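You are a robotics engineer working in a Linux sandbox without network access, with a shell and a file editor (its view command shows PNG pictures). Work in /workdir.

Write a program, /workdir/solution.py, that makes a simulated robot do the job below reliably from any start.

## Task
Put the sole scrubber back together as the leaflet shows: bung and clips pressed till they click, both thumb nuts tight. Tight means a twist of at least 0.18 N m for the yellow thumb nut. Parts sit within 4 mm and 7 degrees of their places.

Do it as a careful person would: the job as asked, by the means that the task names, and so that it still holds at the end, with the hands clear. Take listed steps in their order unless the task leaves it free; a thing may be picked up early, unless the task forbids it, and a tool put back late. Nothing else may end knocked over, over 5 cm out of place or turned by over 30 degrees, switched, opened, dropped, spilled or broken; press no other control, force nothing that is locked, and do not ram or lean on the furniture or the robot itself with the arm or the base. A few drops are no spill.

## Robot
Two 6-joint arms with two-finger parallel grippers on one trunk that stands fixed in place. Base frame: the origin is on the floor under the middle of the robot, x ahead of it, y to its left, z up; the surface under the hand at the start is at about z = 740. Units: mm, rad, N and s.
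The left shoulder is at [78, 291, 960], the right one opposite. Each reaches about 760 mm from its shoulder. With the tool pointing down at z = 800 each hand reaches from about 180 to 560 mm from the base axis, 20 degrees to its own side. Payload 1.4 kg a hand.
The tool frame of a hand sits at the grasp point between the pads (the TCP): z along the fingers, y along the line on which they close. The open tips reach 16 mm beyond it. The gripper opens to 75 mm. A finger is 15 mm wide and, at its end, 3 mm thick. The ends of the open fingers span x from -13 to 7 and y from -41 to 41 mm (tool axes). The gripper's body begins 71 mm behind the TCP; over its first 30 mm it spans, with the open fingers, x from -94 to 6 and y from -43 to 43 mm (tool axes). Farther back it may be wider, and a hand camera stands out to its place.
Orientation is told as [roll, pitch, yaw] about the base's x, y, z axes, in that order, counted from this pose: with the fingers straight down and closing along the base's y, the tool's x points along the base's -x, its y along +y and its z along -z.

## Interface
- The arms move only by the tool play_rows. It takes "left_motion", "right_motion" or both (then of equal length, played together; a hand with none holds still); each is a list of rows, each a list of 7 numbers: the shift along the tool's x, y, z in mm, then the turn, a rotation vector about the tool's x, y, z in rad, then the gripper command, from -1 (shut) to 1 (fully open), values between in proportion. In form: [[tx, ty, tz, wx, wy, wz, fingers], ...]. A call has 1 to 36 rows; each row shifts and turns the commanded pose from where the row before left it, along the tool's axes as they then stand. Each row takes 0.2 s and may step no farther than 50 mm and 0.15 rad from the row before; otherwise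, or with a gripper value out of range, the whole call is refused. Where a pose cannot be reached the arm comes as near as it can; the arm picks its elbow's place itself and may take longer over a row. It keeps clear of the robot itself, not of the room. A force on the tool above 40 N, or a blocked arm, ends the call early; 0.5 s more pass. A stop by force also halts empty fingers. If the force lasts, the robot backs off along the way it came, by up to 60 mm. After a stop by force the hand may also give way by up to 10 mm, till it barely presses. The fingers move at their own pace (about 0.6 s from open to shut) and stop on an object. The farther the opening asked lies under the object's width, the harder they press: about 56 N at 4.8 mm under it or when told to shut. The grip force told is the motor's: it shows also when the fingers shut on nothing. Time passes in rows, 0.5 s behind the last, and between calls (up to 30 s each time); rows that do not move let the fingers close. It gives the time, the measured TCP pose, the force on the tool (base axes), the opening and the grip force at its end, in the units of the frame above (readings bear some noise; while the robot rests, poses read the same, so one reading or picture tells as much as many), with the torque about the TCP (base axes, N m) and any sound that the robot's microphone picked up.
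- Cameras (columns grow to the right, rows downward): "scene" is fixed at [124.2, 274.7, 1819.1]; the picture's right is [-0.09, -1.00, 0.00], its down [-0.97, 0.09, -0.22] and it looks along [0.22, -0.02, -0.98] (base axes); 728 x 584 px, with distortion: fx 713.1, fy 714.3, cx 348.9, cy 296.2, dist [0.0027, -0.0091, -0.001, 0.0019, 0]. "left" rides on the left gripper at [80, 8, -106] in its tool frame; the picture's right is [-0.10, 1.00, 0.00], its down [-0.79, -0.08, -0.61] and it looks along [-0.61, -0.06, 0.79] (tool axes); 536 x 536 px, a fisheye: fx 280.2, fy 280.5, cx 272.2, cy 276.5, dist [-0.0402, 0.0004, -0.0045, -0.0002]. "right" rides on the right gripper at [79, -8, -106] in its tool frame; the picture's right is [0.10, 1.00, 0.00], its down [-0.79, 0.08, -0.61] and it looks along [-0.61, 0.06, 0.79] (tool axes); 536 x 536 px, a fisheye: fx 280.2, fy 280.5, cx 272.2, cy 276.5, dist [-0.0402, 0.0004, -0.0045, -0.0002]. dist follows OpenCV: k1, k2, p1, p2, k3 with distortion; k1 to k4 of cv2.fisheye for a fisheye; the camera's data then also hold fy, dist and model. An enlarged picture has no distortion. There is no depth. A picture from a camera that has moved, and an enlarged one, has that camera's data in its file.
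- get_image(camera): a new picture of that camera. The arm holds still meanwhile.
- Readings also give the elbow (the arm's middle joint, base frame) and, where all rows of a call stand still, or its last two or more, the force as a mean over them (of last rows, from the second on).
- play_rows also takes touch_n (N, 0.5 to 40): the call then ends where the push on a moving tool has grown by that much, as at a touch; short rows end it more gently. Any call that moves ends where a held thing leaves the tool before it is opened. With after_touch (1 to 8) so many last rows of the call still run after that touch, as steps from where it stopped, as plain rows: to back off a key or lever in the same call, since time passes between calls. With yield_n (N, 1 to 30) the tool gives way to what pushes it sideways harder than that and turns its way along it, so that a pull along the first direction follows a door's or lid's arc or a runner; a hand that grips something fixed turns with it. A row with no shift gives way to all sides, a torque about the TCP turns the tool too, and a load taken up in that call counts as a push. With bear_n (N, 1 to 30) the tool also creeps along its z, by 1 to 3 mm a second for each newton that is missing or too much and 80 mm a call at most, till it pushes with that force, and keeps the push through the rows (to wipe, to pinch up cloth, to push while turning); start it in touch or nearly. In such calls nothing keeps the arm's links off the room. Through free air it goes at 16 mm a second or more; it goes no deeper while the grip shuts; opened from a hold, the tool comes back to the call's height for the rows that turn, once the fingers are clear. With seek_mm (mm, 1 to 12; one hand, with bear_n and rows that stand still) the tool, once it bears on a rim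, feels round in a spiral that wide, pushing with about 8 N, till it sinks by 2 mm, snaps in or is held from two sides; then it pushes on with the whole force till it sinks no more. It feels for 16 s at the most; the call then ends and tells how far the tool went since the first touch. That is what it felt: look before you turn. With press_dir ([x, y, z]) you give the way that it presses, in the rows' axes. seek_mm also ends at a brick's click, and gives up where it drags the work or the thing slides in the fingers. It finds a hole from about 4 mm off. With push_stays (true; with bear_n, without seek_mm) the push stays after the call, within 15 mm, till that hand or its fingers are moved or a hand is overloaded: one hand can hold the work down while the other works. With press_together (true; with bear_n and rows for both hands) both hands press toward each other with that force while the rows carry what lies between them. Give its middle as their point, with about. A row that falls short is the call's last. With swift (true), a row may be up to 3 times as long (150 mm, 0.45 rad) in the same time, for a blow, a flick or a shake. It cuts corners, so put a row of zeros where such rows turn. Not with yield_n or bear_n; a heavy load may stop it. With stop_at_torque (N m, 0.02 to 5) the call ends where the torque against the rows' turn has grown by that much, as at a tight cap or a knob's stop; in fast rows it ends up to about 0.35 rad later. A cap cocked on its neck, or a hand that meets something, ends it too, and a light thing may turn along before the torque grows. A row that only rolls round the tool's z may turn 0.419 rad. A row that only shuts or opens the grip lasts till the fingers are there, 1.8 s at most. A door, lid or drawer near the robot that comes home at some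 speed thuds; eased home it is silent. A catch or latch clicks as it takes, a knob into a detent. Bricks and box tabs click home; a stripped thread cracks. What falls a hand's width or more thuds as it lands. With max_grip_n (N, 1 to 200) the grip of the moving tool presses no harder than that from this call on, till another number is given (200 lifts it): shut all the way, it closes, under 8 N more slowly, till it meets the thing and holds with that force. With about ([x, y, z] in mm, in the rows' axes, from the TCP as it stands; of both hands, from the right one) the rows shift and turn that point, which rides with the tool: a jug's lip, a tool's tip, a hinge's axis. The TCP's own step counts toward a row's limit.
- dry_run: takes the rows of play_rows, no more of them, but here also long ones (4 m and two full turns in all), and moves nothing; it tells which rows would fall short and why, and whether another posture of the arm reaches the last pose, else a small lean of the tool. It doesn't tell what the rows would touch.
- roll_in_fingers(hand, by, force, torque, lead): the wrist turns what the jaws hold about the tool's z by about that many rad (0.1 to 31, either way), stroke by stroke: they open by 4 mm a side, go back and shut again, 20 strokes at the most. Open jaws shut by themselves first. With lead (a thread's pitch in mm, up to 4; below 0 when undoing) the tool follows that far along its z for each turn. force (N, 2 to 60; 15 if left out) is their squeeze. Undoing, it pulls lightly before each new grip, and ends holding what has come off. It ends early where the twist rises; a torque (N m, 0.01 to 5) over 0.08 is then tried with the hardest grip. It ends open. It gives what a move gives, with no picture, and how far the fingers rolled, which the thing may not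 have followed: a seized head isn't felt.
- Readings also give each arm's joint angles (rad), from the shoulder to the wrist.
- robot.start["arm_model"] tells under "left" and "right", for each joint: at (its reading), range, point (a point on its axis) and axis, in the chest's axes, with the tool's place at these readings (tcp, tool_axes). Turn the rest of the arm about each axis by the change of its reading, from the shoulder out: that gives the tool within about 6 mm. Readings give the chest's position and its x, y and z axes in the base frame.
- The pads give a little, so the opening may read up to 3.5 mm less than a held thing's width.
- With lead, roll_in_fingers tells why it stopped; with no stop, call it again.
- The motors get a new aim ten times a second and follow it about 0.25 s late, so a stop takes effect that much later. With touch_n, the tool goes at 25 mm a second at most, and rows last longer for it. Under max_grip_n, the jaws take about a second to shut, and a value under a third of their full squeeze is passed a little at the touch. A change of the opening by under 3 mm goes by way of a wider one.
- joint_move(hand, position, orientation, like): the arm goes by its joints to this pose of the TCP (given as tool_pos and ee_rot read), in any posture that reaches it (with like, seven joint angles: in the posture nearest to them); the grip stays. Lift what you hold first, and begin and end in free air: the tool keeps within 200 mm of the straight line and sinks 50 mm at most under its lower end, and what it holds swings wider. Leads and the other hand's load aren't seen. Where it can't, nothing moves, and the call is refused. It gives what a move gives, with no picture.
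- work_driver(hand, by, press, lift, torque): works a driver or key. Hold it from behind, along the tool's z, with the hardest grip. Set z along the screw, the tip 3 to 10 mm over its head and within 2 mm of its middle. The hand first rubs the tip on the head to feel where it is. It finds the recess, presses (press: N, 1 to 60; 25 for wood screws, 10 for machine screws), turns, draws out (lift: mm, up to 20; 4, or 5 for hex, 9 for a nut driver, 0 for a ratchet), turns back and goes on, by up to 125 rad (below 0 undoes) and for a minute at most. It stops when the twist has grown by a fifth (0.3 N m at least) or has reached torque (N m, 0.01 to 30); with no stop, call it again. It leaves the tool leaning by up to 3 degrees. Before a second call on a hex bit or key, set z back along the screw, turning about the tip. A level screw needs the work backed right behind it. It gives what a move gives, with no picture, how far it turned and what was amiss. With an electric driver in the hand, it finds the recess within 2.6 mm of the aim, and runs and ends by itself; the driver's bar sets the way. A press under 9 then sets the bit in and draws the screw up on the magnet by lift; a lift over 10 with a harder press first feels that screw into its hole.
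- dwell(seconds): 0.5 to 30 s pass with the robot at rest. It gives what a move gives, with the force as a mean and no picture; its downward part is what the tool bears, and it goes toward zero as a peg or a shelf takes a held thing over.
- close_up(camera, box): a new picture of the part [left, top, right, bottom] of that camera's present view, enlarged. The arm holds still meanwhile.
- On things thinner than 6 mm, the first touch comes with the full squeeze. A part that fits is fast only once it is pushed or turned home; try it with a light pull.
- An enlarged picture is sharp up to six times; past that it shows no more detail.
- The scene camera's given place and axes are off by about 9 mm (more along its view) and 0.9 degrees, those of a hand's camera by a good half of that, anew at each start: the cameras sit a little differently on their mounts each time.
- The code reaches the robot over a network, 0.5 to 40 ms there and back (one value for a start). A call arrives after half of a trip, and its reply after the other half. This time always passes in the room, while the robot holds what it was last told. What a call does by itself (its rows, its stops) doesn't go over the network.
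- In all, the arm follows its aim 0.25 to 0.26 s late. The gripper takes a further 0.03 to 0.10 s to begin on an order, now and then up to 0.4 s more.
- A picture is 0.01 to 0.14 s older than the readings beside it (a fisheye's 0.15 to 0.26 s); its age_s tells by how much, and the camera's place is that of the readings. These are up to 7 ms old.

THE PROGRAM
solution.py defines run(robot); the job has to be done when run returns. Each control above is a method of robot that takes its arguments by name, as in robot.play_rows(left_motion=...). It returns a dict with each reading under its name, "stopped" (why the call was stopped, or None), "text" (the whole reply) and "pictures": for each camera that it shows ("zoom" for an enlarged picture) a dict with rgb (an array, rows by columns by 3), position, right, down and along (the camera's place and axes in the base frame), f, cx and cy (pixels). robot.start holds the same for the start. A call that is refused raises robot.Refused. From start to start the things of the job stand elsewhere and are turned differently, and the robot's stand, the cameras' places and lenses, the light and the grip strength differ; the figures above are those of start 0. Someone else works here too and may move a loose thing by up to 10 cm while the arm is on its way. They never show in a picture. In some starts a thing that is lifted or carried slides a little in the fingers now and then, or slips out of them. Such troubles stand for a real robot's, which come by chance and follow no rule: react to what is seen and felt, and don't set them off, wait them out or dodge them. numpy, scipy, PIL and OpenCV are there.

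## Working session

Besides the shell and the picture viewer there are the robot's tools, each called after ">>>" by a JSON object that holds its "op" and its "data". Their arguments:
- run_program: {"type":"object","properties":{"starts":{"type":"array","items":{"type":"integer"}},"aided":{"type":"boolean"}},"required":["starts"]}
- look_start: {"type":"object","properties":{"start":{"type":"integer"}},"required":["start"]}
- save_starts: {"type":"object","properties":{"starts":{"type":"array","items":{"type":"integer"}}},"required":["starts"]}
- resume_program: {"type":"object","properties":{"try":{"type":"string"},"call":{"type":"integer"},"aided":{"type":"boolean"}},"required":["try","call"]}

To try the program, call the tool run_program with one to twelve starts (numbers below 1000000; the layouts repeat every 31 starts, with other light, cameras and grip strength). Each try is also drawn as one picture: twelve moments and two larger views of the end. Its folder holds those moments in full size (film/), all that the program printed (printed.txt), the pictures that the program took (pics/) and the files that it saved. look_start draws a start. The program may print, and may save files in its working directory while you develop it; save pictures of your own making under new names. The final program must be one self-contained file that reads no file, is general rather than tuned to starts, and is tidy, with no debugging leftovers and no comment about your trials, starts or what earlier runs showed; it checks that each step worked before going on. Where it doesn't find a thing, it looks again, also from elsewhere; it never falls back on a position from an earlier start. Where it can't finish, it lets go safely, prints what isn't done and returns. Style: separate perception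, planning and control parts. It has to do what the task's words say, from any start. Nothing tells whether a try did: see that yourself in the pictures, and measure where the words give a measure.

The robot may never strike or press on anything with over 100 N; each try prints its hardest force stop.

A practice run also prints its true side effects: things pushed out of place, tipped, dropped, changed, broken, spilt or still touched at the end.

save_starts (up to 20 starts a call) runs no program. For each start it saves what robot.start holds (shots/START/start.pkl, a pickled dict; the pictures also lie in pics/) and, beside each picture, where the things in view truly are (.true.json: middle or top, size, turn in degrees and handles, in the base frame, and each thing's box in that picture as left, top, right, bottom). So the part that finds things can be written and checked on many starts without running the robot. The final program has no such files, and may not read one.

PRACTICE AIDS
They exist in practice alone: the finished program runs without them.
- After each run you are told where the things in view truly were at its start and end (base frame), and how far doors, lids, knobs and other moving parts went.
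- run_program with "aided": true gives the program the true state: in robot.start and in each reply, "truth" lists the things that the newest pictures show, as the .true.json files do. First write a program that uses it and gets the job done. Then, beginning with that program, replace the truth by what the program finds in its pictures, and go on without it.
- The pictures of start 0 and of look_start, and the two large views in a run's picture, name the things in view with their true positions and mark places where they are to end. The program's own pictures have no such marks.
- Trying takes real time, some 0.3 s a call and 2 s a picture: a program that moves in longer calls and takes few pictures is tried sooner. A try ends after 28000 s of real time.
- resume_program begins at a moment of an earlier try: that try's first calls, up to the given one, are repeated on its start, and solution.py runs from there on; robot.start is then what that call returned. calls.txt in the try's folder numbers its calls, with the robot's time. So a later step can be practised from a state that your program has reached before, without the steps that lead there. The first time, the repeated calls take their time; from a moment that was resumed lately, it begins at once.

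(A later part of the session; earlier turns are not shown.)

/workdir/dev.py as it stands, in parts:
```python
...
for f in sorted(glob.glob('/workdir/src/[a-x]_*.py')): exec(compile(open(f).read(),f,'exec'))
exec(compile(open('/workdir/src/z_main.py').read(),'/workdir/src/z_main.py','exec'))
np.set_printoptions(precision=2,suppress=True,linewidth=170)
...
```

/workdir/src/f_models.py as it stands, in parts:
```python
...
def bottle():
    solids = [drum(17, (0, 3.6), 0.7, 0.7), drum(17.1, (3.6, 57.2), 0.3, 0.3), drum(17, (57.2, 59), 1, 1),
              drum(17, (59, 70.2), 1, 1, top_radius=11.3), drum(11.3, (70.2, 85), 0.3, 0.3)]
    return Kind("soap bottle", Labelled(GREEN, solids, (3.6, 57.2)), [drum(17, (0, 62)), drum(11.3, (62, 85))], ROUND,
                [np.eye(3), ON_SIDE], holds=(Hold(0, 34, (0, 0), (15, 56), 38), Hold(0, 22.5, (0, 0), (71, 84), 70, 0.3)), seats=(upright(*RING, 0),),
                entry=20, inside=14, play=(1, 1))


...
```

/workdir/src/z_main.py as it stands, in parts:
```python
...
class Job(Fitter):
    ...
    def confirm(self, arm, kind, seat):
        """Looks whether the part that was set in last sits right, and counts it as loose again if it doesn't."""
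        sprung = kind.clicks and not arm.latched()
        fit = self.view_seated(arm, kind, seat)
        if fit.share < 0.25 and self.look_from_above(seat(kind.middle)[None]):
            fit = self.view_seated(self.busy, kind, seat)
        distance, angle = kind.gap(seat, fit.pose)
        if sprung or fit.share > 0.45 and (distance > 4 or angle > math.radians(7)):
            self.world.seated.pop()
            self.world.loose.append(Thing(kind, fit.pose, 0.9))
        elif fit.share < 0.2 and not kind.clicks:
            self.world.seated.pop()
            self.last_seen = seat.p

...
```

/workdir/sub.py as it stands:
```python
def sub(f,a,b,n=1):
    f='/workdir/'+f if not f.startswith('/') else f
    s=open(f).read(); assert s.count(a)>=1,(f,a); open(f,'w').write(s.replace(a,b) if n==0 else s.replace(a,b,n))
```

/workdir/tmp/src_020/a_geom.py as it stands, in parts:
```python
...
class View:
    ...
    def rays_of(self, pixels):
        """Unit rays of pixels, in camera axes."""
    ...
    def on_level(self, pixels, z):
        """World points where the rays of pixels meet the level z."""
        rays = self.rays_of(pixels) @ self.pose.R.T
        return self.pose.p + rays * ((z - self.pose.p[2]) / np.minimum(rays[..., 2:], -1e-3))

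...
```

```bash
cd /workdir && PYTHONPATH=. python3 - <<'E'
from sub import sub
sub('src/z_main.py',"""        if sprung or fit.share > 0.45 and (distance > 4 or angle > math.radians(7)):""",
"""        if sprung or fit.share > 0.45 and (distance > (3.6 if kind is ROLLER else 4) or angle > math.radians(7)):""")
E
grep -n "on_level" src/*.py; sed -n 1,30p src/a_geom.py; grep -n "BUNG" src/*.py
```

```text
src/a_geom.py:168:    def on_level(self, pixels, z):
import contextlib
import dataclasses
import functools
import itertools
import math
import re
from dataclasses import dataclass

import cv2
import numpy as np
from scipy import ndimage
from scipy.linalg import block_diag
from scipy.spatial import ConvexHull, KDTree
from scipy.spatial.transform import Rotation

# =============================================================================
# Geometry
# =============================================================================

UP = np.array([0.0, 0.0, 1.0])
TOOL_DOWN = np.diag([-1.0, 1.0, -1.0])
HANDS = ("left", "right")


def vec(*values):
    return np.array(values, float)


def unit(v):
    return v / np.linalg.norm(v, axis=-1, keepdims=True)
src/f_models.py:224:STEPS = BUNG, SIEVE, ROLLER, CLIP, BRUSH, NUT, BOTTLE = bung(), sieve(), roller(), clip(), brush(), nut(), bottle()
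```

```bash
cd /workdir && sed -n 160,177p src/a_geom.py; grep -ln "on_level" t*.py dev.py exp/* | head
```

```text
        if self.dist.any():
            for _ in range(4):
                ray[..., :2] += flat - (self.pixels_of(ray) - self.centre) / self.focal
        return unit(ray)

    def project(self, points):
        return self.pixels_of(self.pose.inv()(points))

    def on_level(self, pixels, z):
        """World points where the rays of pixels meet the level z."""
        rays = self.rays_of(pixels) @ self.pose.R.T
        return self.pose.p + rays * ((z - self.pose.p[2]) / np.minimum(rays[..., 2:], -1e-3))

    def inside(self, pixels, margin=2.0):
        ok = np.all((pixels >= margin) & (pixels <= np.subtract(self.size, 1 + margin)), axis=-1)
        if self.fisheye:
            ok &= np.linalg.norm((pixels - self.centre) / self.focal, axis=-1) < 0.98
        return ok
t1.py
t24.py
exp/e1.py
```

```bash
cd /workdir && PYTHONPATH=. python3 - <<'E'
from sub import sub
sub('src/a_geom.py','''    def on_level(self, pixels, z):
        """World points where the rays of pixels meet the level z."""
        rays = self.rays_of(pixels) @ self.pose.R.T
        return self.pose.p + rays * ((z - self.pose.p[2]) / np.minimum(rays[..., 2:], -1e-3))

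''','')
E
cat > src/0_head.py <<'E'
"""Puts the sole scrubber back together in the leaflet's order: bung, sieve, roller, clips, side brushes, thumb nuts, bottle.

Perception  Models of the scrubber and its parts are fitted to edges in the pictures. Each sight of the scrubber also
            corrects the arms' joint offsets and the cameras' mounts, so everything is worked out in the scrubber's frame.
Planning    Hand, grip and path are chosen for reach and clearance; a part that no single grip can take to its seat is
            shoved or set down on the way.
Control     The arms are brought to rest on their aims, feel for each opening and press with set forces. Every part is
            looked at after it has been let go, and is fetched again if it doesn't sit right.
"""
E
python3 build.py && python3 chk.py
```

```text
unused method P persistent_id
unused method P reducer_override
unused method U persistent_load
undefined []
unused ['BUNG', '__doc__', 'layout_of', 'restore', 'true_of']
long lines 33 373
```

>>> {"op": "run_program", "data": {"starts": [187,201,206,193,197,211,199,202,190,188,203,208], "aided": false}}

```text
start 187: the program ran to its end; ended at 1224 s after 852 calls; force stops 0; side effects: none; picture: runs/023_start187/film.png
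truly, at the start (base frame, mm): steel sieve middle [239.0, 344.0, 748.0], turned -10.0 degrees; blue roller brush middle [424.0, 326.0, 771.0], turned 91.0 degrees; green soap bottle middle [453.0, -247.0, 782.0], turned -76.0 degrees; black side brush middle [511.0, -8.0, 767.0], turned -133.0 degrees; black side brush middle [321.0, -264.0, 767.0], turned -139.0 degrees; red drain bung middle [342.0, 315.0, 760.0], turned -90.0 degrees; orange axle clip middle [238.0, -181.0, 753.0], turned -123.0 degrees; yellow thumb nut middle [226.0, 22.0, 748.0], turned -1.0 degrees; orange axle clip middle [389.0, -170.0, 753.0], turned 25.0 degrees; yellow thumb nut middle [241.0, -123.0, 748.0], turned 60.0 degrees; wooden draining board middle [390.0, 315.0, 748.0], turned -90.0 degrees; leaflet middle [557.0, 281.0, 883.0], turned -88.0 degrees
truly, at the end (base frame, mm): steel sieve middle [330.0, 41.0, 786.0], turned -90.0 degrees; blue roller brush middle [331.0, 40.0, 820.0], turned 90.0 degrees; green soap bottle middle [318.0, -74.0, 854.0], turned -28.0 degrees; black side brush middle [420.0, 125.0, 843.0], turned -145.0 degrees; black side brush middle [420.0, -45.0, 843.0], turned -20.0 degrees; orange axle clip middle [331.0, -26.0, 826.0], turned -90.0 degrees; yellow thumb nut middle [420.0, 125.0, 879.0], turned -32.0 degrees; orange axle clip middle [331.0, 106.0, 826.0], turned 90.0 degrees; yellow thumb nut middle [420.0, -45.0, 879.0], turned -137.0 degrees; left cork footbed middle [285.0, 612.0, 747.0], turned 0.0 degrees; red instep strap middle [425.0, 605.0, 772.0], turned 0.0 degrees; wooden draining board middle [390.0, 315.0, 748.0], turned -90.0 degrees

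start 201: the program ran to its end; ended at 1087 s after 714 calls; force stops 0; side effects: none; picture: runs/023_start201/film.png
truly, at the start (base frame, mm): steel sieve middle [439.0, -88.0, 748.0], turned -141.0 degrees; blue roller brush middle [569.0, -184.0, 764.0], turned 133.0 degrees; green soap bottle middle [259.0, -392.0, 782.0], turned 9.0 degrees; black side brush middle [230.0, -565.0, 767.0], turned -111.0 degrees; black side brush middle [495.0, -439.0, 767.0], turned 30.0 degrees; red drain bung middle [625.0, -80.0, 760.0], turned -135.0 degrees; orange axle clip middle [293.0, -201.0, 753.0], turned 29.0 degrees; yellow thumb nut middle [364.0, -545.0, 748.0], turned -38.0 degrees; orange axle clip middle [173.0, -483.0, 753.0], turned -9.0 degrees; yellow thumb nut middle [191.0, -342.0, 748.0], turned -104.0 degrees
truly, at the end (base frame, mm): steel sieve middle [402.0, -276.0, 786.0], turned -135.0 degrees; blue roller brush middle [404.0, -276.0, 820.0], turned 45.0 degrees; green soap bottle middle [259.0, -392.0, 782.0], turned 9.0 degrees; black side brush middle [527.0, -280.0, 843.0], turned -80.0 degrees; black side brush middle [406.0, -399.0, 843.0], turned 60.0 degrees; orange axle clip middle [450.0, -230.0, 826.0], turned 45.0 degrees; yellow thumb nut middle [527.0, -279.0, 879.0], turned -25.0 degrees; orange axle clip middle [357.0, -323.0, 826.0], turned 46.0 degrees; yellow thumb nut middle [191.0, -342.0, 748.0], turned -104.0 degrees
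solution.py:2907: RuntimeWarning: divide by zero encountered in scalar divide
  P = np.vstack([s.outline(eye, 3 / shot.scale(pose(solids[0].middle)))[0] for s in solids])
Stopped early: no thumb nut was found where a hand can take it. Not done: thumb nut, soap bottle.

start 206: the program ran to its end; ended at 1246 s after 747 calls; force stops 0; side effects: none; picture: runs/023_start206/film.png
truly, at the start (base frame, mm): steel sieve middle [212.0, 436.0, 748.0], turned 132.0 degrees; blue roller brush middle [403.0, 446.0, 771.0], turned -83.0 degrees; green soap bottle middle [386.0, -203.0, 782.0], turned -17.0 degrees; black side brush middle [543.0, 69.0, 767.0], turned 165.0 degrees; black side brush middle [429.0, -80.0, 767.0], turned 49.0 degrees; red drain bung middle [323.0, 437.0, 760.0], turned -83.0 degrees; orange axle clip middle [182.0, 7.0, 753.0], turned -158.0 degrees; yellow thumb nut middle [553.0, -65.0, 748.0], turned -79.0 degrees; orange axle clip middle [185.0, 226.0, 753.0], turned 177.0 degrees; yellow thumb nut middle [275.0, -52.0, 748.0], turned -143.0 degrees; wooden draining board middle [371.0, 442.0, 748.0], turned -83.0 degrees; leaflet middle [557.0, 409.0, 883.0], turned -91.0 degrees
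truly, at the end (base frame, mm): steel sieve middle [330.0, 141.0, 786.0], turned 90.0 degrees; blue roller brush middle [331.0, 140.0, 820.0], turned 90.0 degrees; green soap bottle middle [318.0, 26.0, 854.0], turned 27.0 degrees; black side brush middle [420.0, 55.0, 843.0], turned -114.0 degrees; black side brush middle [420.0, 225.0, 843.0], turned 124.0 degrees; orange axle clip middle [331.0, 74.0, 826.0], turned 91.0 degrees; yellow thumb nut middle [420.0, 55.0, 879.0], turned -89.0 degrees; orange axle clip middle [331.0, 206.0, 826.0], turned 89.0 degrees; yellow thumb nut middle [420.0, 225.0, 879.0], turned -115.0 degrees; wooden draining board middle [370.0, 443.0, 748.0], turned -84.0 degrees; red instep strap middle [425.0, 705.0, 772.0], turned 0.0 degrees; leaflet middle [557.0, 409.0, 883.0], turned -91.0 degrees
solution.py:2907: RuntimeWarning: divide by zero encountered in scalar divide
  P = np.vstack([s.outline(eye, 3 / shot.scale(pose(solids[0].middle)))[0] for s in solids])

start 193: the program ran to its end; ended at 1084 s after 785 calls; force stops 0; side effects: none; picture: runs/023_start193/film.png
truly, at the start (base frame, mm): steel sieve middle [401.0, 456.0, 748.0], turned 176.0 degrees; blue roller brush middle [583.0, 427.0, 771.0], turned -95.0 degrees; green soap bottle middle [494.0, -142.0, 782.0], turned -122.0 degrees; black side brush middle [657.0, 147.0, 767.0], turned 107.0 degrees; black side brush middle [542.0, -67.0, 767.0], turned 3.0 degrees; red drain bung middle [502.0, 434.0, 760.0], turned -95.0 degrees; orange axle clip middle [334.0, 117.0, 753.0], turned 71.0 degrees; yellow thumb nut middle [467.0, -82.0, 748.0], turned 29.0 degrees; orange axle clip middle [368.0, -28.0, 753.0], turned -93.0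 degrees; yellow thumb nut middle [508.0, 19.0, 749.0], turned -16.0 degrees; wooden draining board middle [550.0, 430.0, 748.0], turned -95.0 degrees
truly, at the end (base frame, mm): steel sieve middle [480.0, 191.0, 786.0], turned 90.0 degrees; blue roller brush middle [481.0, 189.0, 820.0], turned 90.0 degrees; green soap bottle middle [468.0, 76.0, 854.0], turned -93.0 degrees; black side brush middle [570.0, 105.0, 843.0], turned 121.0 degrees; black side brush middle [570.0, 275.0, 843.0], turned 38.0 degrees; orange axle clip middle [481.0, 256.0, 826.0], turned 90.0 degrees; yellow thumb nut middle [570.0, 275.0, 879.0], turned 38.0 degrees; orange axle clip middle [481.0, 124.0, 826.0], turned -90.0 degrees; yellow thumb nut middle [570.0, 105.0, 879.0], turned -41.0 degrees; left cork footbed middle [435.0, 762.0, 747.0], turned 0.0 degrees

start 197: the program ran to its end; ended at 1248 s after 842 calls; force stops 1, the hardest at 40 N; side effects: none; picture: runs/023_start197/film.png
truly, at the start (base frame, mm): steel sieve middle [337.0, 250.0, 748.0], turned 90.0 degrees; blue roller brush middle [514.0, 286.0, 771.0], turned -98.0 degrees; green soap bottle middle [382.0, -181.0, 782.0], turned 176.0 degrees; black side brush middle [591.0, -133.0, 767.0], turned 85.0 degrees; black side brush middle [533.0, -248.0, 767.0], turned -126.0 degrees; red drain bung middle [434.0, 297.0, 760.0], turned -98.0 degrees; orange axle clip middle [325.0, 9.0, 753.0], turned -90.0 degrees; yellow thumb nut middle [410.0, -295.0, 748.0], turned -137.0 degrees; orange axle clip middle [594.0, 30.0, 753.0], turned -71.0 degrees; yellow thumb nut middle [312.0, -85.0, 748.0], turned -162.0 degrees; wooden draining board middle [482.0, 290.0, 748.0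], turned -98.0 degrees
truly, at the end (base frame, mm): steel sieve middle [430.0, -9.0, 786.0], turned 90.0 degrees; blue roller brush middle [431.0, -10.0, 820.0], turned 90.0 degrees; green soap bottle middle [417.0, -123.0, 854.0], turned 144.0 degrees; black side brush middle [520.0, 75.0, 843.0], turned -177.0 degrees; black side brush middle [520.0, -95.0, 843.0], turned -116.0 degrees; orange axle clip middle [431.0, 56.0, 826.0], turned -90.0 degrees; yellow thumb nut middle [520.0, -95.0, 879.0], turned -124.0 degrees; orange axle clip middle [431.0, -76.0, 826.0], turned -89.0 degrees; yellow thumb nut middle [520.0, 75.0, 879.0], turned -165.0 degrees; left cork footbed middle [385.0, 562.0, 747.0], turned 0.0 degrees; right sandal sole middle [430.0, 675.0, 748.0], turned 0.0 degrees; red instep strap middle [525.0, 555.0, 772.0], turned 0.0 degrees

start 211: the program ran to its end; ended at 1425 s after 707 calls; force stops 0; side effects: none; picture: runs/023_start211/film.png
truly, at the start (base frame, mm): steel sieve middle [374.0, 382.0, 748.0], turned -177.0 degrees; blue roller brush middle [570.0, 326.0, 771.0], turned -89.0 degrees; green soap bottle middle [496.0, -165.0, 782.0], turned -103.0 degrees; black side brush middle [358.0, -148.0, 767.0], turned -146.0 degrees; black side brush middle [509.0, -313.0, 767.0], turned 130.0 degrees; red drain bung middle [489.0, 325.0, 760.0], turned -89.0 degrees; orange axle clip middle [352.0, 77.0, 753.0], turned -142.0 degrees; yellow thumb nut middle [679.0, 39.0, 748.0], turned 75.0 degrees; orange axle clip middle [417.0, 169.0, 753.0], turned 166.0 degrees; yellow thumb nut middle [362.0, -26.0, 748.0], turned 116.0 degrees
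truly, at the end (base frame, mm): steel sieve middle [480.0, 41.0, 786.0], turned 90.0 degrees; blue roller brush middle [481.0, 40.0, 820.0], turned 90.0 degrees; green soap bottle middle [496.0, -165.0, 782.0], turned -103.0 degrees; black side brush middle [570.0, 125.0, 843.0], turned -93.0 degrees; black side brush middle [570.0, -45.0, 843.0], turned 136.0 degrees; orange axle clip middle [481.0, 106.0, 826.0], turned 89.0 degrees; yellow thumb nut middle [671.0, -42.0, 748.0], turned 72.0 degrees; orange axle clip middle [481.0, -26.0, 826.0], turned 90.0 degrees; yellow thumb nut middle [570.0, 125.0, 879.0], turned 116.0 degrees; left cork footbed middle [435.0, 612.0, 747.0], turned 0.0 degrees
solution.py:2907: RuntimeWarning: divide by zero encountered in scalar divide
  P = np.vstack([s.outline(eye, 3 / shot.scale(pose(solids[0].middle)))[0] for s in solids])
Stopped early: the thumb nut would not go into its place. Not done: thumb nut, soap bottle.

start 199: the program ran to its end; ended at 1637 s after 1081 calls; force stops 0; side effects: none; picture: runs/023_start199/film.png
truly, at the start (base frame, mm): steel sieve middle [271.0, 287.0, 748.0], turned 99.0 degrees; blue roller brush middle [375.0, 630.0, 771.0], turned -83.0 degrees; green soap bottle middle [491.0, 21.0, 782.0], turned -115.0 degrees; black side brush middle [355.0, -17.0, 767.0], turned -175.0 degrees; black side brush middle [317.0, 175.0, 767.0], turned -103.0 degrees; red drain bung middle [294.0, 620.0, 760.0], turned -83.0 degrees; orange axle clip middle [261.0, 483.0, 753.0], turned -168.0 degrees; yellow thumb nut middle [493.0, 101.0, 748.0], turned -18.0 degrees; orange axle clip middle [546.0, 262.0, 748.0], turned -17.0 degrees; yellow thumb nut middle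 [271.0, 71.0, 748.0], turned 134.0 degrees; wooden draining board middle [342.0, 626.0, 748.0], turned -83.0 degrees; leaflet middle [603.0, 654.0, 883.0], turned -89.0 degrees
truly, at the end (base frame, mm): steel sieve middle [380.0, 339.0, 786.0], turned -90.0 degrees; blue roller brush middle [381.0, 340.0, 820.0], turned -90.0 degrees; green soap bottle middle [367.0, 227.0, 854.0], turned -102.0 degrees; black side brush middle [470.0, 425.0, 843.0], turned -114.0 degrees; black side brush middle [470.0, 255.0, 843.0], turned -147.0 degrees; orange axle clip middle [381.0, 406.0, 826.0], turned -90.0 degrees; yellow thumb nut middle [470.0, 425.0, 879.0], turned -14.0 degrees; orange axle clip middle [381.0, 274.0, 826.0], turned 90.0 degrees; yellow thumb nut middle [470.0, 255.0, 879.0], turned -179.0 degrees; wooden draining board middle [342.0, 626.0, 748.0], turned -83.0 degrees
solution.py:2907: RuntimeWarning: divide by zero encountered in scalar divide
  P = np.vstack([s.outline(eye, 3 / shot.scale(pose(solids[0].middle)))[0] for s in solids])

start 202: the program ran to its end; ended at 1026 s after 775 calls; force stops 0; side effects: none; picture: runs/023_start202/film.png
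truly, at the start (base frame, mm): steel sieve middle [288.0, 533.0, 748.0], turned -179.0 degrees; blue roller brush middle [473.0, 645.0, 771.0], turned -84.0 degrees; green soap bottle middle [502.0, 175.0, 782.0], turned 114.0 degrees; black side brush middle [267.0, 229.0, 767.0], turned 89.0 degrees; black side brush middle [525.0, 79.0, 767.0], turned 104.0 degrees; red drain bung middle [393.0, 637.0, 760.0], turned -84.0 degrees; orange axle clip middle [416.0, 511.0, 756.0], turned 154.0 degrees; yellow thumb nut middle [265.0, 320.0, 748.0], turned -2.0 degrees; orange axle clip middle [430.0, 136.0, 753.0], turned 69.0 degrees; yellow thumb nut middle [369.0, 152.0, 748.0], turned 160.0 degrees; leaflet middle [613.0, 593.0, 883.0], turned -89.0 degrees; wooden draining board middle [440.0, 641.0, 748.0], turned -84.0 degrees
truly, at the end (base frame, mm): steel sieve middle [380.0, 339.0, 786.0], turned 90.0 degrees; blue roller brush middle [381.0, 341.0, 820.0], turned -90.0 degrees; green soap bottle middle [368.0, 228.0, 854.0], turned -155.0 degrees; black side brush middle [469.0, 425.0, 843.0], turned -179.0 degrees; black side brush middle [470.0, 255.0, 843.0], turned 121.0 degrees; orange axle clip middle [381.0, 274.0, 826.0], turned 91.0 degrees; yellow thumb nut middle [470.0, 425.0, 879.0], turned -84.0 degrees; orange axle clip middle [381.0, 406.0, 826.0], turned 90.0 degrees; yellow thumb nut middle [470.0, 255.0, 879.0], turned -120.0 degrees; wooden draining board middle [440.0, 641.0, 748.0], turned -84.0 degrees

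start 190: the program ran to its end; ended at 1101 s after 698 calls; force stops 0; side effects: none; picture: runs/023_start190/film.png
truly, at the start (base frame, mm): steel sieve middle [260.0, 345.0, 748.0], turned -34.0 degrees; blue roller brush middle [469.0, 357.0, 771.0], turned -84.0 degrees; green soap bottle middle [334.0, -127.0, 782.0], turned -1.0 degrees; black side brush middle [587.0, -86.0, 767.0], turned 19.0 degrees; black side brush middle [432.0, -134.0, 771.0], turned -16.0 degrees; red drain bung middle [389.0, 349.0, 760.0], turned -84.0 degrees; orange axle clip middle [585.0, 82.0, 753.0], turned 121.0 degrees; yellow thumb nut middle [285.0, -195.0, 748.0], turned -155.0 degrees; orange axle clip middle [396.0, -204.0, 753.0], turned -164.0 degrees; yellow thumb nut middle [286.0, -40.0, 748.0], turned -175.0 degrees; wooden draining board middle [436.0, 353.0, 748.0], turned -84.0 degrees
truly, at the end (base frame, mm): steel sieve middle [380.0, 41.0, 786.0], turned -90.0 degrees; blue roller brush middle [381.0, 40.0, 820.0], turned 90.0 degrees; green soap bottle middle [367.0, -73.0, 854.0], turned -31.0 degrees; black side brush middle [470.0, 125.0, 843.0], turned -26.0 degrees; black side brush middle [469.0, -45.0, 843.0], turned -74.0 degrees; orange axle clip middle [381.0, 106.0, 826.0], turned 90.0 degrees; yellow thumb nut middle [470.0, 125.0, 879.0], turned -117.0 degrees; orange axle clip middle [381.0, -26.0, 826.0], turned -90.0 degrees; yellow thumb nut middle [470.0, -45.0, 879.0], turned 117.0 degrees; left cork footbed middle [335.0, 612.0, 747.0], turned 0.0 degrees; red instep strap middle [475.0, 605.0, 772.0], turned 0.0 degrees; right sandal sole middle [380.0, 725.0, 748.0], turned 0.0 degrees; wooden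 draining board middle [437.0, 354.0, 748.0], turned -85.0 degrees
solution.py:2907: RuntimeWarning: divide by zero encountered in scalar divide
  P = np.vstack([s.outline(eye, 3 / shot.scale(pose(solids[0].middle)))[0] for s in solids])

start 188: the program ran to its end; ended at 930 s after 647 calls; force stops 0; side effects: none; picture: runs/023_start188/film.png
truly, at the start (base frame, mm): steel sieve middle [51.0, 537.0, 748.0], turned 114.0 degrees; blue roller brush middle [213.0, 648.0, 771.0], turned -34.0 degrees; green soap bottle middle [510.0, 141.0, 782.0], turned 170.0 degrees; black side brush middle [337.0, 299.0, 767.0], turned 0.0 degrees; black side brush middle [571.0, 353.0, 767.0], turned -115.0 degrees; red drain bung middle [168.0, 580.0, 760.0], turned -34.0 degrees; orange axle clip middle [364.0, 190.0, 753.0], turned 86.0 degrees; yellow thumb nut middle [650.0, 202.0, 748.0], turned 133.0 degrees; orange axle clip middle [476.0, 184.0, 753.0], turned -3.0 degrees; yellow thumb nut middle [479.0, 271.0, 748.0], turned -116.0 degrees; wooden draining board middle [195.0, 620.0, 748.0], turned -34.0 degrees; leaflet middle [315.0, 757.0, 883.0], turned -45.0 degrees; red instep strap middle [14.0, 870.0, 772.0], turned 45.0 degrees; left cork footbed middle [-90.0, 776.0, 747.0], turned 45.0 degrees
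truly, at the end (base frame, mm): steel sieve middle [346.0, 404.0, 786.0], turned 135.0 degrees; blue roller brush middle [346.0, 404.0, 820.0], turned 135.0 degrees; green soap bottle middle [417.0, 315.0, 854.0], turned -160.0 degrees; black side brush middle [470.0, 406.0, 843.0], turned -24.0 degrees; black side brush middle [350.0, 526.0, 843.0], turned -83.0 degrees; orange axle clip middle [394.0, 357.0, 826.0], turned 134.0 degrees; yellow thumb nut middle [350.0, 527.0, 879.0], turned 156.0 degrees; orange axle clip middle [301.0, 450.0, 826.0], turned -46.0 degrees; yellow thumb nut middle [470.0, 407.0, 879.0], turned -75.0 degrees; wooden draining board middle [194.0, 620.0, 748.0], turned -34.0 degrees; leaflet middle [315.0, 757.0, 883.0], turned -45.0 degrees

start 203: the program did not end by itself; ended at 256 s after 182 calls; force stops 0; side effects: none; picture: runs/023_start203/film.png
truly, at the start (base frame, mm): steel sieve middle [558.0, 156.0, 748.0], turned 45.0 degrees; blue roller brush middle [740.0, 85.0, 771.0], turned -130.0 degrees; green soap bottle middle [357.0, -149.0, 782.0], turned -94.0 degrees; black side brush middle [442.0, -417.0, 767.0], turned 110.0 degrees; black side brush middle [383.0, -285.0, 767.0], turned -131.0 degrees; red drain bung middle [678.0, 138.0, 760.0], turned -130.0 degrees; orange axle clip middle [704.0, 249.0, 753.0], turned 27.0 degrees; yellow thumb nut middle [256.0, -214.0, 748.0], turned 57.0 degrees; orange axle clip middle [470.0, -210.0, 753.0], turned 72.0 degrees; yellow thumb nut middle [510.0, 72.0, 748.0], turned 142.0 degrees
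truly, at the end (base frame, mm): steel sieve middle [509.0, -29.0, 786.0], turned 45.0 degrees; blue roller brush middle [773.0, 34.0, 764.0], turned -135.0 degrees; green soap bottle middle [357.0, -149.0, 782.0], turned -94.0 degrees; black side brush middle [442.0, -417.0, 767.0], turned 110.0 degrees; black side brush middle [383.0, -285.0, 767.0], turned -131.0 degrees; orange axle clip middle [704.0, 249.0, 753.0], turned 27.0 degrees; yellow thumb nut middle [256.0, -214.0, 748.0], turned 57.0 degrees; orange axle clip middle [470.0, -210.0, 753.0], turned 72.0 degrees; yellow thumb nut middle [510.0, 72.0, 748.0], turned 142.0 degrees; wooden draining board middle [713.0, 107.0, 748.0], turned -130.0 degrees; leaflet middle [867.0, -6.0, 883.0], turned -135.0 degrees; red instep strap middle [976.0, 304.0, 772.0], turned -45.0 degrees; left cork footbed middle [882.0, 408.0, 747.0], turned -45.0 degrees

start 208: the program ran to its end; ended at 1474 s after 955 calls; force stops 0; side effects: none; picture: runs/023_start208/film.png
truly, at the start (base frame, mm): steel sieve middle [649.0, 246.0, 748.0], turned -17.0 degrees; blue roller brush middle [697.0, 27.0, 771.0], turned -136.0 degrees; green soap bottle middle [315.0, -438.0, 782.0], turned -162.0 degrees; black side brush middle [569.0, -260.0, 767.0], turned -2.0 degrees; black side brush middle [356.0, -60.0, 767.0], turned -33.0 degrees; red drain bung middle [641.0, 87.0, 760.0], turned -135.0 degrees; orange axle clip middle [483.0, 88.0, 753.0], turned -117.0 degrees; yellow thumb nut middle [407.0, -387.0, 748.0], turned -163.0 degrees; orange axle clip middle [487.0, -306.0, 753.0], turned 107.0 degrees; yellow thumb nut middle [339.0, -312.0, 748.0], turned 120.0 degrees
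truly, at the end (base frame, mm): steel sieve middle [438.0, -100.0, 786.0], turned -135.0 degrees; blue roller brush middle [439.0, -100.0, 820.0], turned -135.0 degrees; green soap bottle middle [350.0, -171.0, 854.0], turned -85.0 degrees; black side brush middle [562.0, -102.0, 843.0], turned -1.0 degrees; black side brush middle [442.0, -223.0, 843.0], turned -155.0 degrees; orange axle clip middle [486.0, -53.0, 826.0], turned -136.0 degrees; yellow thumb nut middle [442.0, -223.0, 879.0], turned -167.0 degrees; orange axle clip middle [392.0, -146.0, 826.0], turned 45.0 degrees; yellow thumb nut middle [562.0, -102.0, 879.0], turned 147.0 degrees
```

```bash
cd /workdir; ls runs/023_start203; cat runs/023_start203/printed.txt; tail -5 runs/023_start203/calls.txt; tail -40 runs/023_start203/notes.txt | cut -c1-220
```

```text
calls.txt
ck
dbg
film
film.png
notes.txt
pics
printed.txt
solution.py
178 252.9 s play_rows
179 253.0 s dry_run
180 254.1 s play_rows
181 254.1 s dry_run
182 256.4 s play_rows
[  76  364s] study drain bung 0.92 [ 0.   -0.93  0.  ]
[  77  370s]   rest drain bung share 0.94 amount 200 [ 0.09 -0.01 -1.37] [-0.29  0.99 -0.51]
[  85  381s] at part [-0.27  0.38 -0.11] 0.16
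[  86  384s] gripped 20.5 of 22 [0.47 0.28 0.55] 52.7
[  90  391s] route left 2 1.0 [0.95 0.95]
[  93  404s]   base left share 0.91 amount 320 True [0.16 0.23 0.15] [2.77 0.91 0.48] chi 8.5
[  94  415s]   held drain bung share 0.74 amount 69 [ 0.03  0.02 -0.  ] [-0.49  0.4   0.97]
[  94  416s] CHECKPOINT hover
[ 102  437s]     settled off [-0.63  0.91  9.68] rot [-0.03 -0.04 -0.04] F [-6.8, 3.3, 0.2] M [-0.03, -0.07, 0.04] open 20.5 short [ 0.06 -0.46  0.72 -0.29  0.04  0.  ] []
[ 104  441s]     entered off [-1.73  0.86  6.77] rot [-0.14  0.22  0.17] F [-1.6, 1.3, 2.8] M [-0.01, 0.05, -0.01] open 20.5 short [ 0.08  0.05  1.74 -1.88 -0.26  0.  ] []
[ 106  444s]     pressed 3 off [-1.67  0.43  5.98] rot [-0.2   0.21  0.18] F [1.5, -0.5, 3.9] M [0.02, 0.06, -0.03] open 20.5 short [ 0.08 -0.03  1.49 -1.62 -0.26 -0.  ] []
[ 108  450s] TEXT ['heard: snap'] {'heard': 'snap'}
[ 108  450s]     pressed 26 off [-0.43 -5.88 -6.46] rot [-1.49  0.    0.13] F [1.1, -0.8, 22.9] M [-0.14, -0.04, -0.04] open 20.5 short [ 0.04 -0.79  0.36 -1.06 -0.26  0.03] ['snap']
[ 114  463s]   base left share 0.91 amount 402 True [0.07 0.19 0.4 ] [-2.46 -0.48 -0.39] chi 36.6
[ 115  467s]   done drain bung share 0.94 amount 161 [ 0.22 -0.08 -0.04] [-1.04  0.76  0.11]
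[ 115  467s] CHECKPOINT step
[ 115  468s] PLAN sieve [-164.5 -135.   -64. ] cost 0.3 ('left', 30, 26.0) [  0. -39. -35.]
[ 115  468s] route left 2 1.0 [0.95 0.95]
[ 118  477s]   base left share 0.70 amount 97 True [-0.02 -0.03 -0.03] [-0.23 -0.81 -0.11] chi 0.3
[ 118  477s] study sieve 0.79 [0.  1.5 0. ]
[ 119  481s]   rest sieve share 0.99 amount 276 [-0.04 -0.04 -0.38] [ 0.13  0.43 -0.55]
[ 131  495s] at part [-0.24  1.13 -0.91] 0.17
[ 132  497s] gripped 5.0 of 6 [-0.41  1.64 -0.94] 53.6
[ 136  503s] route left 2 0.35 [0.48 0.3 ]
[ 139  512s]   base left share 0.84 amount 253 True [0.2  0.14 0.16] [-0.33  1.15  0.79] chi 1.2
[ 140  516s]   held sieve share 1.00 amount 248 [ 2.94 -0.19 -0.17] [-0.31  0.74 -0.75]
[ 140  516s] CHECKPOINT hover
[ 148  527s]     settled off [-2.03 -1.41 44.19] rot [5.31 3.97 0.13] F [-0.6, 1.3, -1.1] M [0.03, -0.04, -0.05] open 5.0 short [ 0.    0.   -0.36 -0.34 -0.1  -0.01] []
[ 150  536s]     entered off [ 3.08 -0.45 27.86] rot [1.51 1.11 0.03] F [-0.3, 1.6, -0.9] M [0.0, -0.08, 0.0] open 5.0 short [-0.1   0.6  -0.49  1.57 -0.83  0.26] []
[ 152  540s]     pressed 3 off [ 1.09 -0.47  5.72] rot [0.2 0.2 0. ] F [-3.9, 2.0, 4.5] M [0.11, 0.16, -0.04] open 5.0 short [-0.17  0.9  -0.43 -0.22 -0.23 -0.08] []
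[ 154  544s]     pressed 10 off [ 1.09  0.53 -1.48] rot [-0.02  0.09 -0.05] F [-2.9, 2.2, 9.1] M [-0.01, -0.05, 0.0] open 5.0 short [-0.17 -0.21  0.06  0.16 -0.14 -0.07] []
[ 160  554s]   base left share 0.91 amount 385 True [-0.09  0.05  0.13] [ 0.24 -0.26 -0.25] chi 0.8
[ 161  557s]   done sieve share 0.99 amount 159 [-0.01 -0.05 -0.09] [0.98 1.37 0.52]
[ 161  557s] CHECKPOINT step
[ 161  583s] PLAN roller brush [-247.05   55.88  -48.9 ] cost 4.5 ('left', 'askew', 44) [ 110.  -162.   -48.9]
[ 161  583s] route left 3 0.97 [0.95 0.95]
[ 164  616s]   base left share 0.92 amount 54 True [-3.01 -0.24  1.31] [1.32 3.76 2.72] chi 2.3
[ 164  616s] study roller brush 0.88 [-6.17 -3.08  0.  ]
[ 165  621s]   rest roller brush share 0.48 amount 55 [0.02 1.61 2.09] [-1.09  0.15  2.21]
[ 177  671s] at part [  1.68 -15.79  -1.91] 3.59
```

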